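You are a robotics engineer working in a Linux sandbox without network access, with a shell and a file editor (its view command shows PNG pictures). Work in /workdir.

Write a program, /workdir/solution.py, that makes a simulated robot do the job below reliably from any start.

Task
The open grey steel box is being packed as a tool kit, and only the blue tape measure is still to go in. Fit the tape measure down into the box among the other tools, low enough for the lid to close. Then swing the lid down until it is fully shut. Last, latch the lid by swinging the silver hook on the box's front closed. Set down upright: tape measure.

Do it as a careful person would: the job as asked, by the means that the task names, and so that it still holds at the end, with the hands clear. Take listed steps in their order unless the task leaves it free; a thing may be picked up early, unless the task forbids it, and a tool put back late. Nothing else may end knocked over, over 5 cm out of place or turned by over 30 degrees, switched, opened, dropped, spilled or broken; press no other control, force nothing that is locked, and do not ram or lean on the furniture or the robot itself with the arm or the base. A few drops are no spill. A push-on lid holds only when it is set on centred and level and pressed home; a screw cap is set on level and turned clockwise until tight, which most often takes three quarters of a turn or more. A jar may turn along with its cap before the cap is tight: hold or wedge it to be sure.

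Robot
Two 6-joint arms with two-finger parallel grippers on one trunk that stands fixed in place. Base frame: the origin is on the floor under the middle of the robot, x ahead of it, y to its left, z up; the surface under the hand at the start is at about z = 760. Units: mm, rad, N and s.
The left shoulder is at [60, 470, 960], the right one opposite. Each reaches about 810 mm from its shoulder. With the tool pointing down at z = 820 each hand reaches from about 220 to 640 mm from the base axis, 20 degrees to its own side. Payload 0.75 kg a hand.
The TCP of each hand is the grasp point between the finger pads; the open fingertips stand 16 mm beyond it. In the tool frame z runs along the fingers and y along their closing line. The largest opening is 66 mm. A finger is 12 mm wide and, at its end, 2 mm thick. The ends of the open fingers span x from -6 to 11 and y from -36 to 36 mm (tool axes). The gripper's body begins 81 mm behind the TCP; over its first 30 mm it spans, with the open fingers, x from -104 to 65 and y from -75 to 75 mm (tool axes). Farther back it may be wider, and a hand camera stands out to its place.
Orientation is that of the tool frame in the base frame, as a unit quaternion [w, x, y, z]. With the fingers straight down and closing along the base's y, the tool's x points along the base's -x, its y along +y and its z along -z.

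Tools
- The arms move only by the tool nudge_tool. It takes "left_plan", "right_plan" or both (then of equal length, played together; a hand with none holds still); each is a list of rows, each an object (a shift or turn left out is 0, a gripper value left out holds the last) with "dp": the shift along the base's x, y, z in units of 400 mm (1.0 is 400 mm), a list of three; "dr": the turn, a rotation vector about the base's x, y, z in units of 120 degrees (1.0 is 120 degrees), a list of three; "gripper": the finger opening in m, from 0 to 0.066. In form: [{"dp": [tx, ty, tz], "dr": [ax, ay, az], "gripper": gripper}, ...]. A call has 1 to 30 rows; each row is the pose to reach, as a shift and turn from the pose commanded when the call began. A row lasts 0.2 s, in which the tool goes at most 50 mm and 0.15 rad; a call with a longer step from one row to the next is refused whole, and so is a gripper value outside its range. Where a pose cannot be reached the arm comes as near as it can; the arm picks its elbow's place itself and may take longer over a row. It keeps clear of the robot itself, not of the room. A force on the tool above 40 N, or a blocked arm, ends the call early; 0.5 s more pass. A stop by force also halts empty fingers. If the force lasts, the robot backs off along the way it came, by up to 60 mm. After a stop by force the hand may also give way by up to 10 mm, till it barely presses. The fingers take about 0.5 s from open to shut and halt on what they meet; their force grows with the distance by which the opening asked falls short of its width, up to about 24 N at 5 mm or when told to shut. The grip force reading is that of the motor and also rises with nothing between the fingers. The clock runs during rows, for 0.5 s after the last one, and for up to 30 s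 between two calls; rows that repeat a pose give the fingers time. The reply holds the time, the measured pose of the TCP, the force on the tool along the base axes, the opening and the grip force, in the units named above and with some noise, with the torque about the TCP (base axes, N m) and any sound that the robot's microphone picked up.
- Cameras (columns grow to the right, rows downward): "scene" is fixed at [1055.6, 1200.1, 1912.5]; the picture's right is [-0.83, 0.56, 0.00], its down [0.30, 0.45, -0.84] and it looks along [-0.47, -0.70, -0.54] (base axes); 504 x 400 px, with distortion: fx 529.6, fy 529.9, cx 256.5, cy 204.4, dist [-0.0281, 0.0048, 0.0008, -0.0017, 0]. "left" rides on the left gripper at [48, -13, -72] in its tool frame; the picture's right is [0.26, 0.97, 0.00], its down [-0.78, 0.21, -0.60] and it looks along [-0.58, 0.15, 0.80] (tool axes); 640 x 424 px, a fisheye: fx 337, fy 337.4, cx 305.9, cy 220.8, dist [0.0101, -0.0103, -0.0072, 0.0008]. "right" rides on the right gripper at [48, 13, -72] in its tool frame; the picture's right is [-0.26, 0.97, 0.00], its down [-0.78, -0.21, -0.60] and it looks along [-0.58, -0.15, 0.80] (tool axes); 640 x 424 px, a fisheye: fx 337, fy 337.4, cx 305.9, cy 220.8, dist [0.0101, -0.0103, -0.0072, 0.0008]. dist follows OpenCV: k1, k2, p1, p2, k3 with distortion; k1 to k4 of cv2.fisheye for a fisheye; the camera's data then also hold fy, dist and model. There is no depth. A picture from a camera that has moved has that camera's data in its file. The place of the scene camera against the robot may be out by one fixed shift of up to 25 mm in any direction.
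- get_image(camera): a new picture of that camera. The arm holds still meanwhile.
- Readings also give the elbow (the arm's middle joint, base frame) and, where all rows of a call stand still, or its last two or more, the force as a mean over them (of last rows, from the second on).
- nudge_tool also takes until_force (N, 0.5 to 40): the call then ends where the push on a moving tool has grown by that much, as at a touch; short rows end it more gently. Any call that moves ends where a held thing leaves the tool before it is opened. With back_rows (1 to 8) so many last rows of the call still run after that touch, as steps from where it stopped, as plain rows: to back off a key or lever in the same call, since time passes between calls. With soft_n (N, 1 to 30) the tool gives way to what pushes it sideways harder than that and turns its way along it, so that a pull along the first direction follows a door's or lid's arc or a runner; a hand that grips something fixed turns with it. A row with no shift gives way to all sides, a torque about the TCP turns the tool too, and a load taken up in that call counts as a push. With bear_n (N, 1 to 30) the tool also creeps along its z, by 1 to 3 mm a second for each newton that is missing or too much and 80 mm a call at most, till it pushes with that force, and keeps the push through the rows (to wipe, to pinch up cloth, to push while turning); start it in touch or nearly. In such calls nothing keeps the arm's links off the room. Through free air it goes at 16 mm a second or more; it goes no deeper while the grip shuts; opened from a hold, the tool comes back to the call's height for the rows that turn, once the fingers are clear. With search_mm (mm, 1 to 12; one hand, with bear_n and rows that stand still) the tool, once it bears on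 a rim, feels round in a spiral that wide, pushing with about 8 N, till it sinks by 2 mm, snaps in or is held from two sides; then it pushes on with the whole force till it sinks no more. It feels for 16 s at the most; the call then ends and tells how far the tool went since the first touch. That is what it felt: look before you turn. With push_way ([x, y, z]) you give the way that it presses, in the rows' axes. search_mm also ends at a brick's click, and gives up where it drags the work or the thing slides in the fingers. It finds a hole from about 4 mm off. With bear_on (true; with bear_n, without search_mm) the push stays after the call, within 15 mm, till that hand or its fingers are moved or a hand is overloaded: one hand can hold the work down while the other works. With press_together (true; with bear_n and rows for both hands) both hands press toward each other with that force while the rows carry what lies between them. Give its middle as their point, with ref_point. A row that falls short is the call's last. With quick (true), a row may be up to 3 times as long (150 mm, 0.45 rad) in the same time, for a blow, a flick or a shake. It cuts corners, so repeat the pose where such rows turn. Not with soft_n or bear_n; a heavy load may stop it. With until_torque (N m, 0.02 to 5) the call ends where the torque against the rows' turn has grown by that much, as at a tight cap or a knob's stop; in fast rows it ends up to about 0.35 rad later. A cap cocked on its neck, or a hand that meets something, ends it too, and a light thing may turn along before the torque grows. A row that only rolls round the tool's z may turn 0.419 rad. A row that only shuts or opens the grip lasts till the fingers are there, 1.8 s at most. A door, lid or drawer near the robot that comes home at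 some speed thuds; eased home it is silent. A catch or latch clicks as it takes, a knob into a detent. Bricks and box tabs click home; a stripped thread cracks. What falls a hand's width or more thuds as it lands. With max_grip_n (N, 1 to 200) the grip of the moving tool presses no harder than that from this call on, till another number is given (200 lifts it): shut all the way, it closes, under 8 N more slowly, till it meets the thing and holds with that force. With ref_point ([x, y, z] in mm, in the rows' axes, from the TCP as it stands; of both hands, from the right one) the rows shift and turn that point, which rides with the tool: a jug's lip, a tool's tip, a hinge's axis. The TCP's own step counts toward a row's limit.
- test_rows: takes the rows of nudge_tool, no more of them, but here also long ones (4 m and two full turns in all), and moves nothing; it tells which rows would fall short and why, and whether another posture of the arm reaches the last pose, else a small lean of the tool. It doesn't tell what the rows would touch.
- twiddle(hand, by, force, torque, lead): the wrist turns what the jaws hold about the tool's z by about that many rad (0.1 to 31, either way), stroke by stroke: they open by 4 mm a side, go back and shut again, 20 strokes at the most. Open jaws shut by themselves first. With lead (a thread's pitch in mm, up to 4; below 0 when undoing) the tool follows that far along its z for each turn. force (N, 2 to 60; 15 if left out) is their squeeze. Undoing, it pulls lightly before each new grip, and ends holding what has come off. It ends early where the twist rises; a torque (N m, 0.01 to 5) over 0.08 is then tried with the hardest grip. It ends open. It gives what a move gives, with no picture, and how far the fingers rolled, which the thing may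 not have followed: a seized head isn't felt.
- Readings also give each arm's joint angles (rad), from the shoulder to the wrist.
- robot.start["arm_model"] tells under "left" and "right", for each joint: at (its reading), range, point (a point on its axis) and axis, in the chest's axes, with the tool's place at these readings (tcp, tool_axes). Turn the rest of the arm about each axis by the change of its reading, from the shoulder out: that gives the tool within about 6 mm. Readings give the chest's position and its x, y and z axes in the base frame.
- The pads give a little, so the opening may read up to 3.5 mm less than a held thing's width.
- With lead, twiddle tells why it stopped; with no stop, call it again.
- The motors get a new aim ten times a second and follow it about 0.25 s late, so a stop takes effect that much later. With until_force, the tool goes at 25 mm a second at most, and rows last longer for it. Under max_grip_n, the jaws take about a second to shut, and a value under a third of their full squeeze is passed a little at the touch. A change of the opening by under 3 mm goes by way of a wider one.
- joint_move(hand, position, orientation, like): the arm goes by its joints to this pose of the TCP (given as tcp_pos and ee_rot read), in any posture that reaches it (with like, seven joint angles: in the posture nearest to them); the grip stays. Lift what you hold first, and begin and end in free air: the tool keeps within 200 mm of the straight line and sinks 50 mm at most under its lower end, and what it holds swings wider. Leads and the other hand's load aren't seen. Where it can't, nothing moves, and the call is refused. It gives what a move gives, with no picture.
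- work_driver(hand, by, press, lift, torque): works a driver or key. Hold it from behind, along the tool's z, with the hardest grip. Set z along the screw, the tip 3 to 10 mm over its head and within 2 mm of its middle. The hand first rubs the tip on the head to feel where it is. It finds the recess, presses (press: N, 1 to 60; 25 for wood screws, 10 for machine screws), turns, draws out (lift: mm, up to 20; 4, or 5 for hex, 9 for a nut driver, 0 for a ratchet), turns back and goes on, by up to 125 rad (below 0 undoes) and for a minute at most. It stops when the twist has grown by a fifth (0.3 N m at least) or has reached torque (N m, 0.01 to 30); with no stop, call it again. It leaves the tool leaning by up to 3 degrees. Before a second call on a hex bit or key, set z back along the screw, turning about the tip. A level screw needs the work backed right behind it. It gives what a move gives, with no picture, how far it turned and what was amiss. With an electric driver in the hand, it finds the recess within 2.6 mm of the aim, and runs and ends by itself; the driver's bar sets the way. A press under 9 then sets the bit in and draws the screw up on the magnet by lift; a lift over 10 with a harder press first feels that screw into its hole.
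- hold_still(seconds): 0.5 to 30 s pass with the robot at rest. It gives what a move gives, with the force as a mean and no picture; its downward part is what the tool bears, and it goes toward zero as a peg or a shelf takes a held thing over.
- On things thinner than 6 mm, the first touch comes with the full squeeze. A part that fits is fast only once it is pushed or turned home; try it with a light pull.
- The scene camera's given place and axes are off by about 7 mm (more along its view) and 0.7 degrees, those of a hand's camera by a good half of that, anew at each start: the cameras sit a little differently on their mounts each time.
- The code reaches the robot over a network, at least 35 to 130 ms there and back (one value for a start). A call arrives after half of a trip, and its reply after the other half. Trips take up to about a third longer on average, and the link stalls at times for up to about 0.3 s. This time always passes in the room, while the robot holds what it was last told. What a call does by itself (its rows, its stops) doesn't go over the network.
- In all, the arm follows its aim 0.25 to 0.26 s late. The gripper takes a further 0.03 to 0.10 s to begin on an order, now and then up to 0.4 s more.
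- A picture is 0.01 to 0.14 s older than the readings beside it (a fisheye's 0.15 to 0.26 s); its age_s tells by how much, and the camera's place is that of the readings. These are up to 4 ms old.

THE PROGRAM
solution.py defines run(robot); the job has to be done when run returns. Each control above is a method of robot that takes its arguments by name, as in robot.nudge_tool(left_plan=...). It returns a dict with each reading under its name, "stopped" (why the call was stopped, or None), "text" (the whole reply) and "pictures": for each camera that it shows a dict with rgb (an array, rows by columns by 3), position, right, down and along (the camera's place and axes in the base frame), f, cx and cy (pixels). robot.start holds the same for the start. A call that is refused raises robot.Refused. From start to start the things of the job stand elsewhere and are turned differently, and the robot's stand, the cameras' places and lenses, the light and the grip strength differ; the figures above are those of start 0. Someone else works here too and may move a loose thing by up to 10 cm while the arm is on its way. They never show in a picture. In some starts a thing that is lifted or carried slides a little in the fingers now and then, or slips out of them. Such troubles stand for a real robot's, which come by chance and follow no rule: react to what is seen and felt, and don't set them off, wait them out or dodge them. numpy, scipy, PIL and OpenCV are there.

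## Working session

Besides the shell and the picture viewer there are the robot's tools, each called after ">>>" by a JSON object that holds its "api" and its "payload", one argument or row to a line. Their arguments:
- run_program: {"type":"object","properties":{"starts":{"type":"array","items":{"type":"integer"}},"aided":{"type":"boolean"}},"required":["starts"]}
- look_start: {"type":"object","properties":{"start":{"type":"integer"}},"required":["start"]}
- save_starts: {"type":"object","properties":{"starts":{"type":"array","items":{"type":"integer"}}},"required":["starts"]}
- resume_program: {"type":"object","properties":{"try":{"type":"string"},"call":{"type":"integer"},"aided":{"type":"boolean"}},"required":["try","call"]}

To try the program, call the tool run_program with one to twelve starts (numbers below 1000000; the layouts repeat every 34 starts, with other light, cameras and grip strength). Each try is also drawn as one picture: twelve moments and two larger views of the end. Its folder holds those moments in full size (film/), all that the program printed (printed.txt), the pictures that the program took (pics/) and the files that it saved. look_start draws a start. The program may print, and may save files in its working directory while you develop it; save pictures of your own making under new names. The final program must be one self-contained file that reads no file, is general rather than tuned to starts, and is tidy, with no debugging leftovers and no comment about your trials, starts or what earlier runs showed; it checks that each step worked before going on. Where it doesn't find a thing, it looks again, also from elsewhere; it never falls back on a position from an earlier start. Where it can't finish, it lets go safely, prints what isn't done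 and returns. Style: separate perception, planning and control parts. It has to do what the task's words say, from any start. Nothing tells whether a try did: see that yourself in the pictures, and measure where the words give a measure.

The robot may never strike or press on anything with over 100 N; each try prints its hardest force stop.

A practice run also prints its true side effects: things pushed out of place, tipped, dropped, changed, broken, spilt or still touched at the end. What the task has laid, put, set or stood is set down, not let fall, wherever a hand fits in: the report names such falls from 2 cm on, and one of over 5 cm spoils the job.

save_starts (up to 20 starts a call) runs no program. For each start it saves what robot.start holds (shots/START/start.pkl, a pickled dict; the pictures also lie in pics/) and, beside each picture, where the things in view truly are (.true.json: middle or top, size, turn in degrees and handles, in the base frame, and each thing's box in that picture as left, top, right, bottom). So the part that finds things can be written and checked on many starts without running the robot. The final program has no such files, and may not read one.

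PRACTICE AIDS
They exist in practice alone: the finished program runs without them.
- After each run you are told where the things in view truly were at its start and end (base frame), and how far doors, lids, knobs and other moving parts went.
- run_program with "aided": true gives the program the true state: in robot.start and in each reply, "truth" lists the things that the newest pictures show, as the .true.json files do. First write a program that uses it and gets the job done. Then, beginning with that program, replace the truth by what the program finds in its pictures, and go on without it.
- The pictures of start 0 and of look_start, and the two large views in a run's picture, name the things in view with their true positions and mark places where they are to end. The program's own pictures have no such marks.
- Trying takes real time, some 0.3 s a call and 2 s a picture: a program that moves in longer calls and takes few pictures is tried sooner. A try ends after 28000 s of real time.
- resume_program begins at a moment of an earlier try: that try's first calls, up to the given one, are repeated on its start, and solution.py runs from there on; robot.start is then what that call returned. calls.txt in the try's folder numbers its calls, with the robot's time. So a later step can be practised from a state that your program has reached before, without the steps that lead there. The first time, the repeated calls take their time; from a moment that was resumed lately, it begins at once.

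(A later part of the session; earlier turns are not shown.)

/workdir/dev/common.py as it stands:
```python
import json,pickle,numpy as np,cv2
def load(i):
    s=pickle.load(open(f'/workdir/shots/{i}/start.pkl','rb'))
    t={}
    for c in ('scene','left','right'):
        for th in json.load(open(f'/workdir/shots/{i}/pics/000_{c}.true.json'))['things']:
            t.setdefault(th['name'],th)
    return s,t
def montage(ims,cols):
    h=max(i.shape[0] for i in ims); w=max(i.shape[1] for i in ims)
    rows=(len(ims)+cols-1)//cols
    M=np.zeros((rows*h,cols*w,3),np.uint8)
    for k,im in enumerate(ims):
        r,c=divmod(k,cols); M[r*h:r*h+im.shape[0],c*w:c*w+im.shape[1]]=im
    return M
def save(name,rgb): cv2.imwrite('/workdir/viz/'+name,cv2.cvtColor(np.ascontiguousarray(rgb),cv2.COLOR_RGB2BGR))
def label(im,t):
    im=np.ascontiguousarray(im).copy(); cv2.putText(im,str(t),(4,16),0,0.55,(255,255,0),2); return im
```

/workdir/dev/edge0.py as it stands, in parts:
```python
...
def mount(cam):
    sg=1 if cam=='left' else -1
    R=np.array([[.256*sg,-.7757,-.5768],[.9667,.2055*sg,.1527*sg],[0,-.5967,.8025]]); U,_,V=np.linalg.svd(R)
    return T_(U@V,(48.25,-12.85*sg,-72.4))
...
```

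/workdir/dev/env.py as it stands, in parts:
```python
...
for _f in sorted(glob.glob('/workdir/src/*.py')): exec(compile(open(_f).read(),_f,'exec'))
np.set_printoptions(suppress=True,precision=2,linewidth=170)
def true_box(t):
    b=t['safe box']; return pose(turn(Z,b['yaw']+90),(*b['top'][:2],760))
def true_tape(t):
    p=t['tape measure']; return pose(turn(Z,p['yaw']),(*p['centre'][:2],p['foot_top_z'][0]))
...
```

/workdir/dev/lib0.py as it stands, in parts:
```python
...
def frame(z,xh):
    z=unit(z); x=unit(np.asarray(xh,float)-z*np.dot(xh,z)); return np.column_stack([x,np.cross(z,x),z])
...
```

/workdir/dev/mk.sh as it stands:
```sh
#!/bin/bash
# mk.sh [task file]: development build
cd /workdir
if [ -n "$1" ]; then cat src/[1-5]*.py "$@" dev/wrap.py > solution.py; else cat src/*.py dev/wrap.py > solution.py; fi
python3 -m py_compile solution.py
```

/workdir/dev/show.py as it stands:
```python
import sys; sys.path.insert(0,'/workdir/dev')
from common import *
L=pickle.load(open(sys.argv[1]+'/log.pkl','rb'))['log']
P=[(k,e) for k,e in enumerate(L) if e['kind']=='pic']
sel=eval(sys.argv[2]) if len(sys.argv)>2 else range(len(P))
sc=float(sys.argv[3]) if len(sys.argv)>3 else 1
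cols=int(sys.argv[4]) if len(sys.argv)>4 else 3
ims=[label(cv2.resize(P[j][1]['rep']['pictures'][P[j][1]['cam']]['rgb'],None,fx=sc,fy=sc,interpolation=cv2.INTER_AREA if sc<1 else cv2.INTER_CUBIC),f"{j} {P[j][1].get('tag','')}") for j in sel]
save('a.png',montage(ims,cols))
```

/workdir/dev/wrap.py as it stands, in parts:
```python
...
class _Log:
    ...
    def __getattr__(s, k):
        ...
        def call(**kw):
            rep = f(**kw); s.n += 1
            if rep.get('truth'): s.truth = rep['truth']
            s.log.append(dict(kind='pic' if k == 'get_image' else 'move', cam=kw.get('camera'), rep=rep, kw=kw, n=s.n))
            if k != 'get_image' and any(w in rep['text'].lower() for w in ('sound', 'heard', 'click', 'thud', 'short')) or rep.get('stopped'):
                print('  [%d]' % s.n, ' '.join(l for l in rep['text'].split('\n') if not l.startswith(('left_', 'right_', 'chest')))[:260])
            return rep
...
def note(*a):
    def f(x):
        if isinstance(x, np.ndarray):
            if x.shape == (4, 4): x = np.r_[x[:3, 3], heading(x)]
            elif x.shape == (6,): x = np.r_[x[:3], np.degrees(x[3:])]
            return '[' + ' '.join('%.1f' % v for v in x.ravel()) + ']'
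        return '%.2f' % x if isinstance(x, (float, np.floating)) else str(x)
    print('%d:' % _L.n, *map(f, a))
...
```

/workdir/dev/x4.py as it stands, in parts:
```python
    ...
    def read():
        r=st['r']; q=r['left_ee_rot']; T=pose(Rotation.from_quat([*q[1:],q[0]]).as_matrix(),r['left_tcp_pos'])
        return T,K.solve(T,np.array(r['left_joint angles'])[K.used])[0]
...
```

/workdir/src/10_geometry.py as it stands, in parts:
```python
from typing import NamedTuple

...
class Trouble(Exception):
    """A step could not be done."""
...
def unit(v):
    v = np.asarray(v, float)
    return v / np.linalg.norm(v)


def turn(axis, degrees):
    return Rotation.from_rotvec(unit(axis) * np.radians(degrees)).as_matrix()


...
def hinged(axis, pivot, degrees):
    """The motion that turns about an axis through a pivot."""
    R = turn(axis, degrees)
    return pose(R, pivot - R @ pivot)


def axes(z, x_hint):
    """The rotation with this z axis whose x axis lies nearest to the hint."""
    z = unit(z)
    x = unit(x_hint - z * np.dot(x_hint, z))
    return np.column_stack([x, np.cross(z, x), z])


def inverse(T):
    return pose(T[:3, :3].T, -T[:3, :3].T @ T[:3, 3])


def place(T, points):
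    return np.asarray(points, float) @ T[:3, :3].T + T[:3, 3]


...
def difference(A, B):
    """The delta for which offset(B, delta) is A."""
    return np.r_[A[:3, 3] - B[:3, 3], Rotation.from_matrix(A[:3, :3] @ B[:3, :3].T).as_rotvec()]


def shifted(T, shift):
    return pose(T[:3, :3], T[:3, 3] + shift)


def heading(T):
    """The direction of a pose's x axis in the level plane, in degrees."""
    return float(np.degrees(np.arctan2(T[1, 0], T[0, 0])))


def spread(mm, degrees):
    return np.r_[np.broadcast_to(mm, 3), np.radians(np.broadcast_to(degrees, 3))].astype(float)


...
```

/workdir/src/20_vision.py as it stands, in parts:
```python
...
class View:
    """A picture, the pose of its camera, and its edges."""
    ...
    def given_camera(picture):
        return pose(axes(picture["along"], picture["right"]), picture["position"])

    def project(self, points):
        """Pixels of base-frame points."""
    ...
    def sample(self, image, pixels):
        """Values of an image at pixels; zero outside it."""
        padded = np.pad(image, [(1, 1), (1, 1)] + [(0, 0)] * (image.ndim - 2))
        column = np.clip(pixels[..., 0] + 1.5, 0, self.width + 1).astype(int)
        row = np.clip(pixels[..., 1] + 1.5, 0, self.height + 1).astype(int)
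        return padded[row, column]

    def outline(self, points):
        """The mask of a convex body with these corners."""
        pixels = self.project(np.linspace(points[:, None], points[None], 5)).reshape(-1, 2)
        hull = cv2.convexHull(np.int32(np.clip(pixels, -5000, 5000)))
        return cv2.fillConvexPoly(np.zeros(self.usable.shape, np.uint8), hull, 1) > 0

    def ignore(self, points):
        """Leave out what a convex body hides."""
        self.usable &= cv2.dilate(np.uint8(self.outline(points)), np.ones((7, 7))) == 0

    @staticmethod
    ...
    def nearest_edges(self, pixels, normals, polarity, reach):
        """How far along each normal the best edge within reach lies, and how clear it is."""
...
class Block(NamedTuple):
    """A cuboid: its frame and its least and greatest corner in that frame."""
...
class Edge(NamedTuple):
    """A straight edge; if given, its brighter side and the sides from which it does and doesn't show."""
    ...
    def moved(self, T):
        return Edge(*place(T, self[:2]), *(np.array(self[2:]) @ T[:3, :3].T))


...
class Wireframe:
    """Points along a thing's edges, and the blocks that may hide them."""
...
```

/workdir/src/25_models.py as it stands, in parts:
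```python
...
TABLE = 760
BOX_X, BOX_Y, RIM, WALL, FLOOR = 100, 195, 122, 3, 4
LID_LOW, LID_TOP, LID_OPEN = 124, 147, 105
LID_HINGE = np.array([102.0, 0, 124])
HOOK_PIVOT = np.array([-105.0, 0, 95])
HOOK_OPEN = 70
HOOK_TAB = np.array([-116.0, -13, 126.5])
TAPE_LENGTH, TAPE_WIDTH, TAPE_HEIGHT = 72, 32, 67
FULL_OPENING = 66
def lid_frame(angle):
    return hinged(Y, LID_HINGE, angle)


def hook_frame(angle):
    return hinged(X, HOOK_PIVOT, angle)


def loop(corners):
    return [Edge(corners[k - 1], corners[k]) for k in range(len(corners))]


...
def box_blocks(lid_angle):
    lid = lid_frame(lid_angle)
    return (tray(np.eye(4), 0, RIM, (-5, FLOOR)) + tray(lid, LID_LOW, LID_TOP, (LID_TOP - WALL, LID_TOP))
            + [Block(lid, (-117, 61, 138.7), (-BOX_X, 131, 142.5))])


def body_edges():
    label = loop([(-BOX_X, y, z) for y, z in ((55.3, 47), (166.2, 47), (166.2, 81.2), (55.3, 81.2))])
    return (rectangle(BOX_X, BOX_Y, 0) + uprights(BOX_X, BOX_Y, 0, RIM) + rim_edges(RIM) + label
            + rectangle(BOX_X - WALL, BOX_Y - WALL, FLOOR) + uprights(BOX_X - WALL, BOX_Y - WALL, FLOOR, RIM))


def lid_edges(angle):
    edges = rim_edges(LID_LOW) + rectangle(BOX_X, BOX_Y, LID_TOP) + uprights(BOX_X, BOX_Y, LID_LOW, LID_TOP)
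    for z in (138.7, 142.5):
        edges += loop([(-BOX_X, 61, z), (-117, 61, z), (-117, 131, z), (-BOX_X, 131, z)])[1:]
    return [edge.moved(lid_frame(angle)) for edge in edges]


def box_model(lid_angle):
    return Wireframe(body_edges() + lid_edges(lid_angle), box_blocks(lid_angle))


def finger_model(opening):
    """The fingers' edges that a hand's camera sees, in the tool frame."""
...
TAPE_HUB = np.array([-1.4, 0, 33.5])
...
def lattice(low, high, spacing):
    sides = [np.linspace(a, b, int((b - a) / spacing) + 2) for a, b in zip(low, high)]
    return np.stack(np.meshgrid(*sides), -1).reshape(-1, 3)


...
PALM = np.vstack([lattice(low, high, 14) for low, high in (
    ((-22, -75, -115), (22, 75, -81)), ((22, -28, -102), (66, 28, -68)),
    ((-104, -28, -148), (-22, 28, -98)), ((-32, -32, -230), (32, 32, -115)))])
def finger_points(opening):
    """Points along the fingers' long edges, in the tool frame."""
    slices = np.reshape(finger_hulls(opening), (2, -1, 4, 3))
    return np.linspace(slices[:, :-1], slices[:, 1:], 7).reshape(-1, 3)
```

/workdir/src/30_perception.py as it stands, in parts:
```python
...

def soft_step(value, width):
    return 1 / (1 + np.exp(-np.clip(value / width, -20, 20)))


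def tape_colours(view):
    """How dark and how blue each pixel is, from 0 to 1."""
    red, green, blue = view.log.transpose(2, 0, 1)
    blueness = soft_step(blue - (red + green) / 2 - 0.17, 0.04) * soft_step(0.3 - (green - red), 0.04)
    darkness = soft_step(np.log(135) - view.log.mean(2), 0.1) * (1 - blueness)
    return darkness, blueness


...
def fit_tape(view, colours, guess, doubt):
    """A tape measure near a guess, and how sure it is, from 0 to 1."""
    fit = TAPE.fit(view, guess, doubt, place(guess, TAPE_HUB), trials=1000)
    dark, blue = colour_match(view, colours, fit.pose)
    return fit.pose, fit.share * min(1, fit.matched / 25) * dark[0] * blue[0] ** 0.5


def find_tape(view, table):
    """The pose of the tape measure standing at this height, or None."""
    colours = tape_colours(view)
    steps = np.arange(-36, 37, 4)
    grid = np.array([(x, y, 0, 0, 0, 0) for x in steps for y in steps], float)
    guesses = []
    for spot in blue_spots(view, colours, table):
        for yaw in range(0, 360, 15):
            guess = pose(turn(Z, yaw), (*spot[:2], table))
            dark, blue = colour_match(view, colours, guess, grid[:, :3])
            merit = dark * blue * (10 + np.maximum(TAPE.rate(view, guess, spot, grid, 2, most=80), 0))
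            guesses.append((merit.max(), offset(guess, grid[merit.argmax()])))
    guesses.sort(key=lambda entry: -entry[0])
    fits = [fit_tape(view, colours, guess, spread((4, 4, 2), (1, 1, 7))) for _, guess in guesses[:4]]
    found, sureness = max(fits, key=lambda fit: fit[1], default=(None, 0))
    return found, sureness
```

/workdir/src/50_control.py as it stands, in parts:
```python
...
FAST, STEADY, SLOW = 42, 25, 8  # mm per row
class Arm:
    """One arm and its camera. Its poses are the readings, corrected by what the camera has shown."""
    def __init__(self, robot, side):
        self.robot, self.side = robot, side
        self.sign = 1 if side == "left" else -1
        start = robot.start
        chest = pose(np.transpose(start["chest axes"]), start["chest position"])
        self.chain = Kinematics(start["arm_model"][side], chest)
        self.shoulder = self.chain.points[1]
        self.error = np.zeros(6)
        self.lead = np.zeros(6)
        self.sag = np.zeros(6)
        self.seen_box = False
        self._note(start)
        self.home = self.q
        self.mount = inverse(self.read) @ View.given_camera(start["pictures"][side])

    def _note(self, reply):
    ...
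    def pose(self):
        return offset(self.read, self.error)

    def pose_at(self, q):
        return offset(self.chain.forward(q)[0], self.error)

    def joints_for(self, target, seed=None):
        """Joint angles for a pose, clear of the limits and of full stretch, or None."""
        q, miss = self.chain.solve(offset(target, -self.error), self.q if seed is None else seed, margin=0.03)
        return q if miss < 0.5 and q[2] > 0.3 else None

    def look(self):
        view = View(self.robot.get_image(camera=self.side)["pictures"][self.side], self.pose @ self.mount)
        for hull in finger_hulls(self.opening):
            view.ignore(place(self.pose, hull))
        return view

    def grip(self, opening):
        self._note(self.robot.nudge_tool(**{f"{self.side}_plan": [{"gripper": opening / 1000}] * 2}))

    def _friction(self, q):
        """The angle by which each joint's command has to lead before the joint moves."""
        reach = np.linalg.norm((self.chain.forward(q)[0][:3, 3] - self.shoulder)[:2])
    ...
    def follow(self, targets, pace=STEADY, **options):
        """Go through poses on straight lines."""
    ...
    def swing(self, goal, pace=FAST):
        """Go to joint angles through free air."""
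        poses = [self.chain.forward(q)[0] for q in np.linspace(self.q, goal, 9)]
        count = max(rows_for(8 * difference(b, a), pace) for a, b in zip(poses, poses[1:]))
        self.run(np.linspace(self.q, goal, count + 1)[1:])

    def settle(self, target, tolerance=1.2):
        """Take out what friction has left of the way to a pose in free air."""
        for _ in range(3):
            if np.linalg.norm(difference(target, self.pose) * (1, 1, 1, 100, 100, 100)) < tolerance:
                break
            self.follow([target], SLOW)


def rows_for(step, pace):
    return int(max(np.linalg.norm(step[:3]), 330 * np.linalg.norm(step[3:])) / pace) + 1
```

```bash
cd /workdir; python3 - <<'E'
p='/workdir/src/25_models.py'; s=open(p).read()
s=s.replace('''def box_model(lid_angle):
    return Wireframe(body_edges() + lid_edges(lid_angle), box_blocks(lid_angle))
''','''def hook_edges(angle):
    plate = loop([(-107.5, y, z) for y, z in ((6, 88), (-14.5, 88), (-14, 144), (6.5, 144), (6.5, 138),
                                              (-8, 138), (-8, 101), (6, 101))])
    tab = loop([(-124, y, z) for y, z in ((-13, 116), (-13, 137), (-8.5, 137), (-8.5, 116))])
    tab += [Edge(edge.a, np.add(edge.a, 16 * X)) for edge in tab]
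    return [edge.moved(hook_frame(angle)) for edge in plate + tab]


def box_model(lid_angle):
    return Wireframe(body_edges() + lid_edges(lid_angle), box_blocks(lid_angle))
''')
s=s.replace('''HOOK_TAB = np.array([-116.0, -13, 126.5])\n''','')
open(p,'w').write(s)

p='/workdir/src/30_perception.py'; s=open(p).read()
s=s.replace('''def soft_step(''','''def calibrate_mount(picture, tool, opening):
    """Where a hand's camera truly sits on the tool, from how it sees the fingers."""
    view = View(picture)
    fit = finger_model(opening).fit(view, tool, spread(3.3, 0.25), view.camera[:3, 3], trials=2000)
    return inverse(fit.pose if fit.share > 0.5 else tool) @ view.camera


def find_box(view, lid_angle):
    """The box anywhere in front of the robot, or None."""
    model = box_model(lid_angle)
    rough = model.fit(view, pose(position=(420, 0, TABLE)), spread((90, 130, 1), (0.1, 0.1, 9)), trials=20000)
    fit = model.fit(view, rough.pose, spread((12, 12, 8), (0.5, 0.5, 2)), trials=2000)
    return pose(turn(Z, heading(fit.pose)), fit.pose[:3, 3]) if fit.share > 0.36 else None


def swing_angle(view, box, edges_at, angles, blocks=()):
    """The angle at which a hinged part's edges match the picture best, and the share that match."""
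    shares = []
    for angle in angles:
        _, pixels, normals, polarity = Wireframe(edges_at(angle), blocks, spacing=3).seen(view, box)
        gaps, clear = view.nearest_edges(pixels, normals, polarity, 3) if len(pixels) else (0, 0)
        shares.append(np.sum(clear * np.exp(-0.5 * (gaps / 1.5) ** 2)) / (len(pixels) + 5))
    return angles[int(np.argmax(shares))], max(shares)


def floor_room(view, box):
    """For points of the box's floor (in its frame): the distance to the nearest tool or unseen place."""
    cell = 2
    xs, ys = (np.arange(WALL - half, half - WALL + 1, cell) for half in (BOX_X, BOX_Y))
    grid = np.stack(np.broadcast_arrays(xs[:, None], ys[None], FLOOR), -1).astype(float)
    pixels = view.project(place(box, grid))
    contrast = np.sqrt((view.gx ** 2 + view.gy ** 2).mean(2))
    taken = (view.sample(contrast, pixels) > 0.03) | ~view.sample(view.usable, pixels)
    eye = place(inverse(box), view.camera[:3, 3])
    at_rim = grid + (eye - grid) * (RIM - FLOOR) / (eye[2] - FLOOR)
    taken |= (np.abs(at_rim[..., :2]) > (BOX_X - WALL - 2, BOX_Y - WALL - 2)).any(-1)
    _, patches, stats, _ = cv2.connectedComponentsWithStats(np.uint8(taken))
    taken &= stats[patches, cv2.CC_STAT_AREA] > 12
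    room = cell * cv2.distanceTransform(np.uint8(~np.pad(taken, 1, constant_values=True)), cv2.DIST_L2, 5)[1:-1, 1:-1]

    def lookup(points):
        index = np.clip(np.round((points[..., :2] - grid[0, 0, :2]) / cell), 0, np.array(room.shape) - 1).astype(int)
        return room[index[..., 0], index[..., 1]]
    return lookup


def soft_step(''')
s=s.replace('''    return found, sureness
''','''    note('find_tape', found, sureness)
    return found if sureness > 0.22 else None


def track_tape(view, guess, doubt):
    """The tape measure where it is expected, or None."""
    found, sureness = fit_tape(view, tape_colours(view), guess, doubt)
    note('track', found, sureness)
    return found if sureness > 0.27 else None
''')
open(p,'w').write(s)

p='/workdir/src/50_control.py'; s=open(p).read()
s=s.replace('''        self.mount = inverse(self.read) @ View.given_camera(start["pictures"][side])
''','''        self.mount = calibrate_mount(start["pictures"][side], self.read, self.opening)
        self.held = None
''')
s=s.replace("q[2] > 0.3","q[2] > 0.6")
s=s.replace('''            view.ignore(place(self.pose, hull))
        return view
''','''            view.ignore(place(self.pose, hull))
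        return view

    def body(self):
        """Points of the hand and of what it holds, in the tool frame."""
        load = [] if self.held is None else [place(self.held, TAPE_BULK)]
        return np.vstack([PALM, finger_points(self.opening), *load])
''')
s=s.replace('''

def rows_for(''','''
    def creep(self, way, limit, step=2.5):
        """Go on in small steps until the tool stays behind; tells whether that came within the limit."""
        start, stalls = self.pose, 0
        while stalls < 2:
            gone = difference(self.pose, start)[:3] @ way
            if gone > limit:
                return False
            self.follow([shifted(start, way * (gone + step))], SLOW)
            stalls = stalls + 1 if difference(self.pose, start)[:3] @ way < gone + 0.3 * step else 0
            note('creep', difference(self.pose, start))
        return True


def rows_for(''')
open(p,'w').write(s)
E
cat >> src/25_models.py <<'E'


TAPE_BULK = lattice((-TAPE_LENGTH / 2, -18, 0), (TAPE_LENGTH / 2, 18, TAPE_HEIGHT), 20)
E
cat > src/40_planning.py <<'E'


# ----------------------------------------------------------------------------
# Planning
# ----------------------------------------------------------------------------

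DOWN = np.diag([-1.0, 1, -1])
GRIP_HEIGHT = 52
RELEASE_OPENING = 40
OWN_BODY = [Block(np.eye(4), (-300, -600, 0), (178, 600, 840)), Block(np.eye(4), (-70, -70, 0), (70, 70, 1700)),
            Block(np.eye(4), (-20, 390, 0), (140, 550, 1000)), Block(np.eye(4), (-20, -550, 0), (140, -390, 1000))]


def obstacles(box, lid_angle):
    return [block._replace(frame=box @ block.frame) for block in box_blocks(lid_angle)] + OWN_BODY


def clearance(poses, body, blocks):
    points = np.vstack([place(T, body) for T in poses])
    return min(block.distance(points).min() for block in blocks)


def backed(T, distance):
    """A tool pose drawn back along its fingers."""
    return shifted(T, -distance * T[:3, 2])


def leaned(arm, T, pivot=None, axis=None):
    """The pose itself, or else its least lean about a pivot, that the arm reaches."""
    pivot = T[:3, 3] if pivot is None else pivot
    axis = np.cross(T[:3, 3] - arm.shoulder, Z) if axis is None else axis
    for lean in sorted(range(-36, 37, 3), key=abs):
        candidate = hinged(axis, pivot, lean) @ T
        if arm.joints_for(candidate, arm.posture_for(candidate)) is not None:
            return candidate
    raise Trouble(f"a pose is out of the {arm.side} arm's reach")


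def along_box(arm, box):
    """Fingers down and closing across the box, the camera looking along it from the arm's side."""
    return box[:3, :3] @ turn(Z, -90 * arm.sign) @ DOWN


def vantage(arm, point, rotation, distance):
    """A pose from which the camera sees a point at this distance, just ahead of the fingertips."""
    sight = arm.mount[:3, 3] + distance * unit((-0.3, 0.08 * arm.sign, 1))
    return leaned(arm, pose(rotation, point - rotation @ sight), point)


def plan_route(arm, goal, blocks):
    """Joint angles to pass on the way to a goal: none if that is clear, else raised ones."""
    body = arm.body()
    ends = clearance([arm.pose, arm.pose_at(goal)], body, blocks)
    best = (-np.inf, None)
    for first, second in ((0, 0), (0.2, 0), (0, 0.2), (0.2, 0.2), (0.45, 0), (0, 0.45), (0.45, 0.45)):
        stops = [q - lift * np.eye(6)[1] for q, lift in ((arm.q, first), (goal, second)) if lift] + [goal]
        path = np.vstack([np.linspace(a, b, 16) for a, b in zip([arm.q] + stops, stops)])
        room = clearance([arm.pose_at(q) for q in path], body, blocks)
        if room > min(30, ends - 3):
            return stops
        best = max(best, (room, stops), key=lambda entry: entry[0])
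    if best[0] < 5:
        raise Trouble(f"there is no clear way for the {arm.side} arm")
    return best[1]


def plan_spot(arm, box, room):
    """The place on the box's floor with most room for the tape measure and the fingers, and that room."""
    spots = lattice((-60, -150, FLOOR), (60, 150, FLOOR), 2)
    foot = lattice((-TAPE_WIDTH / 2, -TAPE_LENGTH / 2, 0), (TAPE_WIDTH / 2, TAPE_LENGTH / 2, 0), 8)
    beside_hand = BOX_X - WALL - np.abs(spots[:, 0]) - finger_points(RELEASE_OPENING)[:, 1].max()
    margins = np.minimum(room(spots[:, None] + foot).min(1), beside_hand + 2)
    reach = np.linalg.norm(place(box, spots) - arm.shoulder, axis=1)
    best = np.argmax(np.minimum(margins, 15) - 0.01 * reach - 0.1 * np.maximum(reach - 590, 0))
    return spots[best], margins[best]


def plan_grasp(arm, tape, blocks):
    """The grasp across the tape measure's sides with most room: its pose and the opening for it."""
    case = Block(tape, (-TAPE_LENGTH / 2, -17, 0), (TAPE_LENGTH / 2, 17, TAPE_HEIGHT - 2))
    options = []
    for flip, lean, aside, along, opening in product((0, 180), (0, -8, 8, -16, 16, -24, 24), (0, -3, 3, -6, 6),
                                                     (0, -8, 8), (FULL_OPENING, 58, 51, 45)):
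        T = tape @ pose(turn(X, lean) @ turn(Z, flip) @ DOWN, (along, aside, GRIP_HEIGHT))
        roll = abs(arm.posture_for(T)[5])
        options.append((0.1 * abs(lean) + 0.1 * abs(aside) + 0.1 * abs(along) + 0.5 * roll, T, opening))
    best = (-6, None, None)
    for cost, T, opening in sorted(options, key=lambda option: option[0]):
        fingers, approach = finger_points(opening), [backed(T, distance) for distance in (0, 15, 40, 90)]
        merit = min(12, clearance(approach, fingers, [case]) + 1) - cost
        for body in (fingers, PALM):
            if merit > best[0]:
                merit = min(merit, clearance(approach, body, blocks) - cost)
        if merit > best[0] and all(arm.joints_for(U, arm.posture_for(U)) is not None for U in approach[::2]):
            best = (merit, T, opening)
    note('grasp merit', best[0], best[2], None if best[1] is None else inverse(tape) @ best[1])
    if best[1] is None:
        raise Trouble("there is no room for the fingers around the tape measure")
    return best[1:]


def fork_pose(box, angle, depth, opening):
    """The left hand at the lid's left side, `depth` of its fingers over and under the lid."""
    position = (LID_HINGE[0] - 165, BOX_Y + 16 - depth, LID_LOW - 2 + opening / 2)
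    return box @ lid_frame(angle) @ pose(axes(-Y, -X), position)


def pusher_pose(box, rotation, angle, radius):
    """The shut fingertips just behind the tab of a hook that stands at this angle."""
    tip = place(hook_frame(angle), HOOK_PIVOT + (-11, -14.5, radius))
    return box @ pose(rotation, tip - rotation @ (2.5, 0, 15))
E
python3 - <<'E'
p='/workdir/src/10_geometry.py'; s=open(p).read()
s=s.replace("from typing import","from itertools import product\nfrom typing import")
open(p,'w').write(s)
p='/workdir/src/50_control.py'; s=open(p).read()
s=s.replace('''    def joints_for(''','''    def posture_for(self, target):
        """Rough joint angles for a pose with the fingers pointing down."""
        way = target[:3, 3] - self.shoulder
        bearing = np.arctan2(way[1], way[0])
        roll = (np.arctan2(-target[1, 0], -target[0, 0]) - bearing + np.pi) % (2 * np.pi) - np.pi
        return np.array([-bearing, 0.2, 1.7, 0, 1.2, roll])

    def joints_for(''')
open(p,'w').write(s)
E
cat > src/60_task.py <<'E'


# ----------------------------------------------------------------------------
# The job
# ----------------------------------------------------------------------------

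class Job:
    def __init__(self, robot):
        self.robot = robot
        self.left, self.right = Arm(robot, "left"), Arm(robot, "right")
        self.box = None
        self.lid = LID_OPEN

    # Looking and moving

    def locate_box(self):
        picture = self.robot.start["pictures"]["scene"]
        for _ in range(3):
            self.box = find_box(View(picture), self.lid)
            if self.box is not None:
                note('box', self.box)
                return
            picture = self.robot.get_image(camera="scene")["pictures"]["scene"]
        raise Trouble("the box was not found")

    def sight(self, arm, doubt=spread(4, 1.2)):
        """A picture from a hand. Where it shows the box, that corrects the box's place and the hand's turn."""
        view = arm.look()
        around = copy(view)
        if arm.held is not None:
            around.ignore(place(arm.pose @ arm.held, TAPE_BULK[::3]))
        model = box_model(self.lid)
        doubt = doubt if arm.seen_box else spread(15, 3.5)
        fit = model.fit(around, self.box, doubt, arm.pose[:3, 3], trials=5000 if arm.seen_box else 20000)
        view.shows_box = fit.share > 0.42 and fit.matched > 35
        if view.shows_box:
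            hand = inverse(fit.pose) @ arm.pose
            rotation, position = self.box[:3, :3], arm.read[:3, 3]
            arm.error = difference(pose(rotation @ hand[:3, :3], position), arm.read)
            self.box = pose(rotation, position - rotation @ hand[:3, 3])
            arm.seen_box = True
            view.camera = arm.pose @ arm.mount
        self.robot.log[-1].update(camera=view.camera, box=self.box, lid=self.lid, tool=arm.pose)
        note('sight', fit.share, int(fit.matched), self.box, np.degrees(arm.error[3:]))
        return view

    def travel(self, arm, target, seed=None, pace=FAST):
        goal = arm.joints_for(target, arm.posture_for(target) if seed is None else seed)
        if goal is None:
            raise Trouble(f"a pose is out of the {arm.side} arm's reach")
        self.travel_to(arm, goal, pace)

    def travel_to(self, arm, goal, pace=FAST):
        things = Block(self.box, (-500, -900, -50), (500, 900, TAPE_HEIGHT))
        for stop in plan_route(arm, goal, obstacles(self.box, self.lid) + [things]):
            arm.swing(stop, pace)

    def view_of(self, arm, point, distance):
        """Look along the box at a point given in its frame."""
        self.travel(arm, vantage(arm, place(self.box, point), along_box(arm, self.box), distance))
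        return self.sight(arm, spread(6, 2))

    # The tape measure

    def choose_spot(self, arm):
        for x, y, distance in ((-45, 110, 330), (-30, 80, 290), (0, 20, 360), (30, 110, 330)):
            view = self.view_of(arm, (x, y * arm.sign, FLOOR), distance)
            if view.shows_box:
                spot, margin = plan_spot(arm, self.box, floor_room(view, self.box))
                note('spot', spot, margin)
                if margin > 4:
                    return spot
        raise Trouble("no free place was found in the box")

    def tape_on_table(self, view):
        outside = copy(view)
        for block in box_blocks(self.lid):
            outside.ignore(place(self.box @ block.frame, list(product(*zip(block.low, block.high)))))
        found = find_tape(outside, self.box[2, 3])
        return None if found is None else pose(turn(Z, heading(found)), found[:3, 3])

    def search_tape(self, arm):
        for x, y, distance in ((-20, 330, 400), (-20, 470, 400), (-110, 260, 330), (80, 260, 330), (0, 600, 400)):
            tape = self.tape_on_table(self.view_of(arm, (x, y * arm.sign, TAPE_HUB[2]), distance))
            if tape is not None:
                return tape
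        raise Trouble("the tape measure was not found")

    def follow_tape(self, arm, tape):
        view = self.sight(arm)
        found = track_tape(view, tape, spread((6, 6, 2), (1, 1, 5)))
        return self.tape_on_table(view) if found is None else pose(turn(Z, heading(found)), found[:3, 3])

    def reach_tape(self, arm, tape):
        """Bring the open fingers around the tape measure, looking again on the way; returns its pose."""
        for _ in range(5):
            grasp, opening = plan_grasp(arm, tape, obstacles(self.box, self.lid))
            grip = inverse(tape) @ grasp
            self.travel(arm, leaned(arm, backed(grasp, 100), grasp[:3, 3]))
            arm.grip(opening)
            for standoff in (42, 0):
                seen = self.follow_tape(arm, tape)
                if seen is None or np.linalg.norm(difference(seen, tape) * (1, 1, 1, 80, 80, 80)) > 14:
                    break
                tape = seen
                arm.settle(backed(tape @ grip, 42))
                if standoff == 0:
                    arm.follow([tape @ grip], SLOW)
                    note('at grasp', difference(arm.pose, tape @ grip))
                    return tape
            arm.follow([leaned(arm, backed(grasp, 100), grasp[:3, 3])])
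            tape = self.search_tape(arm) if seen is None else seen
        raise Trouble("the tape measure kept moving")

    def check_hold(self, arm, view):
        """Update how the tape measure sits in the fingers."""
        if arm.opening < TAPE_WIDTH - 8:
            raise Trouble("the tape measure is not in the fingers")
        in_hand = copy(view)
        in_hand.camera = arm.mount
        found = track_tape(in_hand, arm.held, spread((4, 1, 4), (1, 7, 1)))
        if found is not None:
            arm.held = found
        note('held', place(arm.held, TAPE_HUB), np.degrees(np.arctan2(arm.held[0, 2], -arm.held[2, 2])), arm.opening)

    def pick_tape(self, arm):
        tape = self.reach_tape(arm, self.search_tape(arm))
        arm.grip(0)
        hub = place(inverse(arm.pose) @ tape, TAPE_HUB) * (1, 0, 1)
        upright = axes(-Z, np.sign(arm.pose[:3, 0] @ tape[:3, 0]) * X)
        arm.held = pose(upright, hub - upright @ TAPE_HUB)
        arm.follow([backed(arm.pose, 15)], SLOW)
        self.check_hold(arm, arm.look())
        arm.follow([backed(arm.pose, 50), leaned(arm, shifted(backed(arm.pose, 50), 85 * Z))])

    def place_tape(self, arm, spot):
        def above(height):
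            rotation = along_box(arm, self.box)
            tape = pose(axes(Z, rotation @ arm.held[:3, 0]) if False else self.box[:3, :3] @ turn(Z, 90), place(self.box, spot + height * Z))
            if tape[:3, 0] @ rotation @ arm.held[:3, 0] < 0:
                tape = tape @ pose(turn(Z, 180))
            return leaned(arm, tape @ inverse(arm.held), axis=self.box[:3, 0])

        self.travel(arm, above(RIM + 22), pace=STEADY)
        for height in (RIM - 10, 55, 10):
            self.check_hold(arm, self.sight(arm))
            arm.follow([above(height)], 12)
            arm.settle(above(height), 2.5)
            note('above', height, difference(arm.pose, above(height)))
        if not arm.creep(-Z, 20):
            raise Trouble("the tape measure did not meet the box's floor")
        tape = arm.pose @ arm.held
        note('down', inverse(self.box) @ tape)
        arm.grip(RELEASE_OPENING)
        arm.held = None
        start = arm.pose
        arm.follow([backed(start, 35), leaned(arm, shifted(start, 130 * Z), axis=self.box[:3, 0])], 12)
        arm.grip(FULL_OPENING)
        view = self.view_of(arm, spot + TAPE_HUB[2] * Z, 260)
        found = track_tape(view, pose(turn(Z, heading(tape)), place(self.box, spot)), spread((5, 5, 3), (2, 2, 5)))
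        if found is None:
            raise Trouble("the tape measure is not standing in the box")
        note('stands', inverse(self.box) @ found)

    def pack_tape(self):
        self.locate_box()
        spot = self.choose_spot(self.left)
        self.pick_tape(self.left)
        self.place_tape(self.left, spot)

    # The lid

    def shut_lid(self):
        arm, depth, gap = self.left, 30, 36
        self.travel(arm, fork_pose(self.box, LID_OPEN - 7, -70, FULL_OPENING), seed=np.array([0.16, 0.72, 1.22, 1.63, 1.42, 1.46]))
        self.sight(arm, spread(7, 2.5))
        arm.settle(fork_pose(self.box, LID_OPEN - 7, -25, FULL_OPENING), 3)
        self.sight(arm)
        arm.follow([fork_pose(self.box, LID_OPEN - 7, depth, FULL_OPENING)], 12)
        arm.grip(gap)
        arm.follow([fork_pose(self.box, angle, depth, gap) for angle in range(LID_OPEN - 9, 11, -4)], 12)
        self.lid = 12
        self.sight(arm, spread(6, 2))
        arm.follow([fork_pose(self.box, 7, 22, gap)], SLOW)
        note('fork', difference(arm.pose, fork_pose(self.box, 7, 22, gap)))
        arm.creep(-Z, 22)
        note('rest', inverse(self.box) @ arm.pose)
        arm.look()
        start = arm.pose
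        arm.follow([shifted(start, self.box[:3, :3] @ (0, 30, -0.36 * 30))], 2.5)
        note('out', inverse(self.box) @ arm.pose)
        self.lid = 0
        arm.follow([shifted(arm.pose, self.box[:3, :3] @ (0, 50, 10))], 12)
        arm.grip(FULL_OPENING)
        self.sight(arm)
        self.travel_to(arm, arm.home)

    # The hook

    def latch(self):
        arm = self.right
        rotation = axes(turn(Z, 40) @ turn(Y, 45) @ X, -X)
        seed = np.array([-1.2, 0.2, 2, -1, 0.8, 0])
        self.travel(arm, backed(pusher_pose(self.box, rotation, 92, 45), 140), seed=seed)
        view = self.sight(arm)
        note('hook', swing_angle(view, self.box, hook_edges, range(-4, 76, 2)))
        arm.grip(0)
        arm.settle(backed(pusher_pose(self.box, rotation, 92, 50), 40), 3)
        view = self.sight(arm)
        note('hook', swing_angle(view, self.box, hook_edges, range(-4, 76, 2)))


def run(robot):
    job = Job(robot)
    job.pack_tape()
    job.shut_lid()
    job.latch()
E
python3 - <<'E'
p='/workdir/src/10_geometry.py'; s=open(p).read()
s=s.replace("from itertools import","from copy import copy\nfrom itertools import")
open(p,'w').write(s)
p='/workdir/src/20_vision.py'; s=open(p).read()
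s=s.replace("        self.usable &= cv2.dilate(np.uint8(self.outline(points)), np.ones((7, 7))) == 0\n","        self.usable = self.usable & (cv2.dilate(np.uint8(self.outline(points)), np.ones((7, 7))) == 0)\n        self._maps = {}\n")
s=s.replace('''        pixels = self.project(np.linspace(points[:, None], points[None], 5)).reshape(-1, 2)
''','''        between = np.linspace(points[:, None], points[None], 9).reshape(-1, 3)
        pixels = self.project(between[place(inverse(self.camera), between)[:, 2] > 0])
        if len(pixels) < 3:
            return np.zeros(self.usable.shape, bool)
''')
open(p,'w').write(s)
p='/workdir/dev/env.py'; s=open(p).read()
s=s.replace("np.set_printoptions","def note(*a): pass\nnp.set_printoptions")
open(p,'w').write(s)
p='/workdir/dev/wrap.py'; s=open(p).read()
s=s.replace("""if not l.startswith(('left_', 'right_', 'chest')))""","""if not l.startswith(('left_', 'right_', 'chest', 'left joints', 'right joints')))""")
open(p,'w').write(s)
E
cd dev; python3 - <<'E'
from env import *
s,t=load(0)
class R: start=s
for h in('left','right'):
    a=Arm(R,h)
    for yaw in(-90,0,60):
        T=pose(turn(Z,yaw)@DOWN,(400,200*a.sign,900)); print(a.posture_for(T),a.joints_for(T,a.posture_for(T)))
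a=Arm(R,'left')
for i in range(34):
    s,t=load(i); t0=time.time(); tp=true_tape(t)
    out=[]; globals()['note']=lambda *x: out.append(x)
    import env; env.note=lambda *x: out.append(x)
    T,w=plan_grasp(a,tp,obstacles(true_box(t),105)); G=inverse(tp)@T
    print(i,round(out[0][1],1),w,G[:2,3].round(),round(np.degrees(np.arcsin(G[1,2]))),round(time.time()-t0,1),end=' | ' if i%3<2 else '\n')
E
./mk.sh
```

```text
[ 0.67  0.2   1.7   0.    1.2  -0.9 ] [ 0.67  0.35  1.63 -0.    1.16 -0.9 ]
[0.67 0.2  1.7  0.   1.2  0.67] [0.67 0.35 1.63 0.   1.16 0.67]
[0.67 0.2  1.7  0.   1.2  1.72] [0.67 0.35 1.63 0.   1.15 1.72]
[-0.67  0.2   1.7   0.    1.2  -2.24] [0.67 0.35 1.63 0.   1.15 2.24]
[-0.67  0.2   1.7   0.    1.2  -0.67] [0.67 0.35 1.63 0.   1.16 0.67]
[-0.67  0.2   1.7   0.    1.2   0.38] [ 0.67  0.35  1.63 -0.    1.16 -0.38]
0 11.8 66 [0. 0.] 0 0.2 | 1 10.5 66 [0. 3.] -8 0.3 | 2 11.5 66 [0. 0.] 0 0.2
3 11.5 66 [0. 0.] 0 0.2 | 4 11.7 66 [0. 0.] 0 0.2 | 5 1.3 58 [ 0. -6.] 24 1.0
6 11.8 66 [0. 0.] 0 0.2 | 7 11.9 66 [0. 0.] 0 0.2 | 8 12.0 66 [0. 0.] 0 0.2
9 11.5 66 [0. 0.] 0 0.2 | 10 11.9 66 [0. 0.] 0 0.2 | 11 11.5 66 [0. 0.] 0 0.2
12 11.7 66 [0. 0.] 0 0.2 | 13 9.1 66 [-8. -3.] 16 0.4 | 14 11.4 66 [0. 0.] 0 0.2
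15 11.5 66 [0. 0.] 0 0.2 | 16 11.4 66 [0. 0.] 0 0.2 | 17 12.0 66 [0. 0.] 0 0.2
18 11.6 66 [0. 0.] 0 0.2 | 19 11.7 66 [0. 0.] 0 0.2 | 20 11.5 66 [0. 0.] 0 0.2
21 11.7 66 [0. 0.] 0 0.2 | 22 11.3 58 [0. 0.] 0 0.3 | 23 11.6 66 [0. 0.] 0 0.2
24 11.5 66 [0. 0.] 0 0.2 | 25 11.9 66 [0. 0.] 0 0.2 | 26 10.9 66 [0. 0.] 0 0.4
27 11.3 66 [0. 0.] 0 0.2 | 28 11.5 66 [0. 0.] 0 0.2 | 29 11.0 66 [0. 3.] 0 0.3
30 11.5 66 [0. 0.] 0 0.2 | 31 10.5 66 [0. 0.] -8 0.3 | 32 11.9 66 [0. 0.] 0 0.2
33 10.9 66 [-8.  0.] 0 0.3 | 
```

```bash
cd /workdir; python3 - <<'E'
p='/workdir/src/50_control.py'; s=open(p).read()
s=s.replace("return np.array([-bearing, 0.2, 1.7, 0, 1.2, roll])","return np.array([-bearing * self.sign, 0.2, 1.7, 0, 1.2, roll * self.sign])")
open(p,'w').write(s)
p='/workdir/src/40_planning.py'; s=open(p).read()
s=s.replace("0.1 * abs(lean)","0.17 * abs(lean)")
open(p,'w').write(s)
p='/workdir/src/60_task.py'; s=open(p).read()
s=s.replace("seed = np.array([-1.2, 0.2, 2, -1, 0.8, 0])","seed = np.array([1.2, 0.2, 2, -1, 0.8, 2])")
open(p,'w').write(s)
E
dev/mk.sh
```

```text
(no output)
```

>>> {"api": "run_program", "payload": {
  "starts": [0],
  "aided": true
}}

```text
start 0: the program ran to its end; ended at 128 s after 71 calls; force stops 0; side effects: safe box was pushed out of place; safe box is still touched; picture: runs/010_start0/film.png
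truly, at the start (base frame, mm): tape measure middle [352.0, 261.0, 793.0], turned 120.0 degrees; safe box top [420.0, 0.0, 764.0], turned -90.0 degrees; battery box lid middle [568.0, 1.0, 980.0], turned to 105.0 degrees (shut 0.0, open 105.0); battery box hook middle [311.0, -26.0, 857.0], turned to 70.0 degrees (shut 0.0, open 70.0); sanding block middle [400.0, 410.0, 775.0], turned -90.0 degrees
truly, at the end (base frame, mm): tape measure middle [367.0, 192.0, 797.0], turned 87.0 degrees; battery box lid middle [399.0, 77.0, 904.0], turned to -0.0 degrees (shut 0.0, open 105.0); battery box hook middle [291.0, 55.0, 857.0], turned to 70.0 degrees (shut 0.0, open 70.0); steel battery box middle [401.0, 76.0, 821.0], turned -93.0 degrees; torch middle [405.0, 166.0, 786.0], turned -93.0 degrees; pliers middle [635.0, 17.0, 768.0], turned -8.0 degrees; sanding block middle [400.0, 410.0, 775.0], turned -90.0 degrees; plug adapter middle [631.0, 147.0, 764.0], turned -75.0 degrees; black propeller middle [661.0, -297.0, 874.0], turned -134.0 degrees
truly, parts that move: battery box lid turns from 0 (shut) to 105 (open) degrees: 105 at the start, -0 to 105 on the way, -0 at the end; battery box hook turns from 0 (shut) to 70 (open) degrees: 70 at the start, 70 to 70 on the way, 70 at the end
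0: box [388.9 8.8 758.5 -0.1]
2: sight 0.72 341 [413.0 -5.2 758.9 -0.1] [2.4 -2.6 1.4]
2: spot [-38.4 114.2 4.0] 11.59
4: sight 0.70 300 [420.4 -0.3 762.2 -0.1] [3.4 -1.5 1.0]
4: find_tape [353.5 262.1 762.1 120.4] 0.54
4: grasp merit 11.79 66 [0.0 0.0 52.0 -0.0]
7: sight 0.81 138 [419.3 -0.4 762.3 -0.1] [3.1 -2.3 -0.4]
7: track [350.2 259.4 762.7 119.5] 0.47
11: sight 0.84 56 [419.8 0.1 762.4 -0.1] [2.9 -2.2 -1.0]
11: track [350.9 260.7 763.3 119.8] 0.58
15: at grasp [-0.9 -0.0 0.4 0.1 0.1 0.5]
18: track [0.4 -0.2 52.7 -0.3] 0.52
18: held [-1.4 -0.4 19.3] -0.62 31.70
22: sight 0.71 109 [416.9 -2.8 760.1 -0.1] [2.4 -2.7 0.9]
22: track [0.3 -0.5 54.4 -0.4] 0.52
22: held [-1.2 -0.5 20.9] -0.23 31.70
24: above 112 [-0.2 -1.6 -0.7 -0.2 0.1 0.1]
25: sight 0.72 98 [416.0 0.4 760.6 -0.1] [2.9 -2.2 -0.1]
25: track [0.4 -0.5 54.8 -0.4] 0.47
25: held [-1.2 -0.5 21.3] -0.39 31.70
26: above 55 [-1.3 0.7 1.6 0.1 -0.1 -0.4]
27: sight 0.76 64 [417.0 1.1 761.5 -0.1] [2.5 -2.2 -0.5]
27: track [0.9 -0.7 58.4 -0.5] 0.46
27: held [-1.1 -0.6 25.0] -1.04 31.70
28: above 10 [-1.2 0.3 -0.4 -0.1 0.3 -0.0]
29: creep [0.5 -0.4 -3.7 0.0 0.0 0.0]
30: creep [0.3 0.2 -4.8 -0.0 -0.2 0.1]
31: creep [0.8 -0.1 -5.6 -0.1 -0.2 0.1]
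32: creep [1.5 0.1 -6.5 -0.5 -0.2 -0.1]
33: creep [1.4 -0.3 -6.4 -0.2 -0.3 -0.2]
34: creep [1.3 -0.3 -6.5 -0.0 -0.3 0.1]
34: down [-38.2 114.2 7.1 90.1]
39: sight 0.65 205 [418.2 0.4 764.6 -0.1] [2.4 -3.1 0.2]
39: track [379.4 114.7 768.7 89.5] 0.46
39: stands [-39.1 114.2 4.1 89.6]
43: sight 0.68 197 [428.4 11.4 766.3 -0.1] [3.1 1.0 -2.8]
46: sight 0.68 164 [427.8 11.6 767.0 -0.1] [3.3 1.3 -2.8]
51: sight 0.77 259 [434.1 10.6 765.8 -0.1] [1.9 1.4 -4.1]
52: fork [-2.7 -0.8 0.7 -0.4 0.0 -0.5]
53: creep [1.8 0.3 -3.5 -0.2 -0.3 0.2]
54: creep [0.4 1.4 -5.5 0.0 -0.2 0.4]
55: creep [0.2 1.5 -8.2 -0.1 0.2 0.3]
56: creep [0.4 0.9 -9.5 -0.2 0.1 -0.1]
57: creep [0.5 0.9 -9.9 -0.1 0.2 0.0]
58: creep [0.8 0.7 -10.6 -0.2 -0.2 0.2]
58: rest [-61.7 188.9 150.1 179.6]
60: out [-63.6 208.9 145.6 178.7]
63: sight 0.41 132 [434.1 10.6 765.8 -0.1] [1.9 1.4 -4.1]
  [64] time_s: 115.4 heard: thud
66: sight 0.22 65 [434.1 10.6 765.8 -0.1] [0.0 0.0 0.0]
66: hook (58, np.float64(0.0566702779999092))
71: sight 0.50 91 [419.3 12.6 755.6 -0.1] [-2.3 -9.6 0.4]
71: hook (28, np.float64(0.08837909732919322))
```

```bash
cd /workdir; cat > dev/fl.py <<'E'
import pickle,sys,glob,numpy as np
d=pickle.load(open(glob.glob('/workdir/runs/%s*'%sys.argv[1])[0]+'/log.pkl','rb')); a,b=int(sys.argv[2]),int(sys.argv[3]); j=-1
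for e in d['log']:
    j+=e['kind']=='pic'
    if not a<=e['n']<=b: continue
    if e['kind']=='pic':
        t=e['rep'].get('truth') or []; t=t['things'] if isinstance(t,dict) else t
        print(e['n'],'pic',j,[(x['name'][-4:],x.get('centre',x.get('top')),x.get('now',x.get('yaw'))) for x in t if 'box' in x['name'] or 'tape' in x['name']]); continue
    h='left' if 'left_plan' in e['kw'] else 'right'; r=e['rep']
    print(e['n'],h[0],len(e['kw'].get(h+'_plan',[])),r['time_s'],r[h+'_tcp_pos'],'F',r[h+'_contact_force'],r[h+'_grip_width'],r['stopped'] or '')
E
python3 dev/fl.py 010 47 66; python3 dev/show.py runs/010_start0 "[10,11,12,13,14,15]" 0.66 3
```

```text
47 l 6 83.1 [583.8, 193.4, 1050.2] F [-21.2, 4.4, 1.7] 65.7 
48 l 2 84.2 [584.9, 193.3, 1050.3] F [-20.5, 4.0, 1.8] 35.7 
49 l 30 90.9 [414.1, 194.0, 1017.3] F [13.5, -3.3, -9.0] 36.0 
50 l 15 94.4 [367.7, 195.0, 945.6] F [1.6, -1.0, 2.9] 36.4 
51 pic 11 [('sure', [381.0, 115.0, 797.0], 89.0), (' box', [420.0, 0.0, 764.0], -90.0), (' lid', [424.0, 1.0, 925.0], 11.8), ('hook', [311.0, -26.0, 857.0], 70.0), (' box', [420.0, 0.0, 821.0], -90.0)]
52 l 5 97.3 [372.0, 198.9, 926.5] F [-12.8, 0.0, 4.5] 36.4 
53 l 2 98.3 [373.8, 199.2, 923.0] F [-12.0, 0.8, 5.1] 36.4 
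54 l 2 99.2 [372.4, 200.3, 921.0] F [4.0, -2.9, 1.9] 36.4 
55 l 2 100.2 [372.2, 200.4, 918.3] F [-8.8, 2.1, 5.5] 36.5 
56 l 2 101.1 [372.4, 199.8, 917.0] F [-14.1, 7.4, 7.3] 35.7 
57 l 2 102.1 [372.5, 199.8, 916.6] F [0.0, 8.8, 9.0] 34.9 
58 l 2 103.0 [372.8, 199.6, 915.9] F [-13.4, 14.4, 14.5] 34.1 
59 pic 12 [('sure', [381.0, 115.0, 797.0], 89.0), (' box', [420.0, 0.0, 764.0], -90.0), (' lid', [420.0, 1.0, 910.0], 3.1), ('hook', [312.0, -26.0, 857.0], 70.0), (' box', [420.0, 0.0, 821.0], -90.0)]
60 l 14 106.5 [370.9, 219.6, 911.4] F [7.8, -17.1, 12.6] 33.8 
61 l 6 108.2 [369.1, 270.1, 913.0] F [11.8, -11.1, -16.8] 36.1 
62 l 2 109.4 [369.9, 271.7, 926.6] F [5.4, -8.3, 2.8] 64.4 
63 pic 13 [('sure', [376.0, 176.0, 797.0], 86.0), (' box', [408.0, 59.0, 764.0], -93.0), (' lid', [407.0, 61.0, 908.0], 2.2), ('hook', [298.0, 40.0, 857.0], 70.0), (' box', [408.0, 59.0, 821.0], -93.0)]
64 l 21 115.4 [304.9, 478.2, 1151.6] F [2.4, 1.1, -7.8] 65.7 
65 r 18 119.6 [236.0, -106.5, 952.7] F [-0.6, 1.6, 6.1] 66.1 
66 pic 14 [('sure', [367.0, 192.0, 797.0], 87.0), (' lid', [399.0, 77.0, 904.0], -0.0), ('hook', [291.0, 55.0, 857.0], 70.0), (' box', [401.0, 75.0, 821.0], -93.0)]
```

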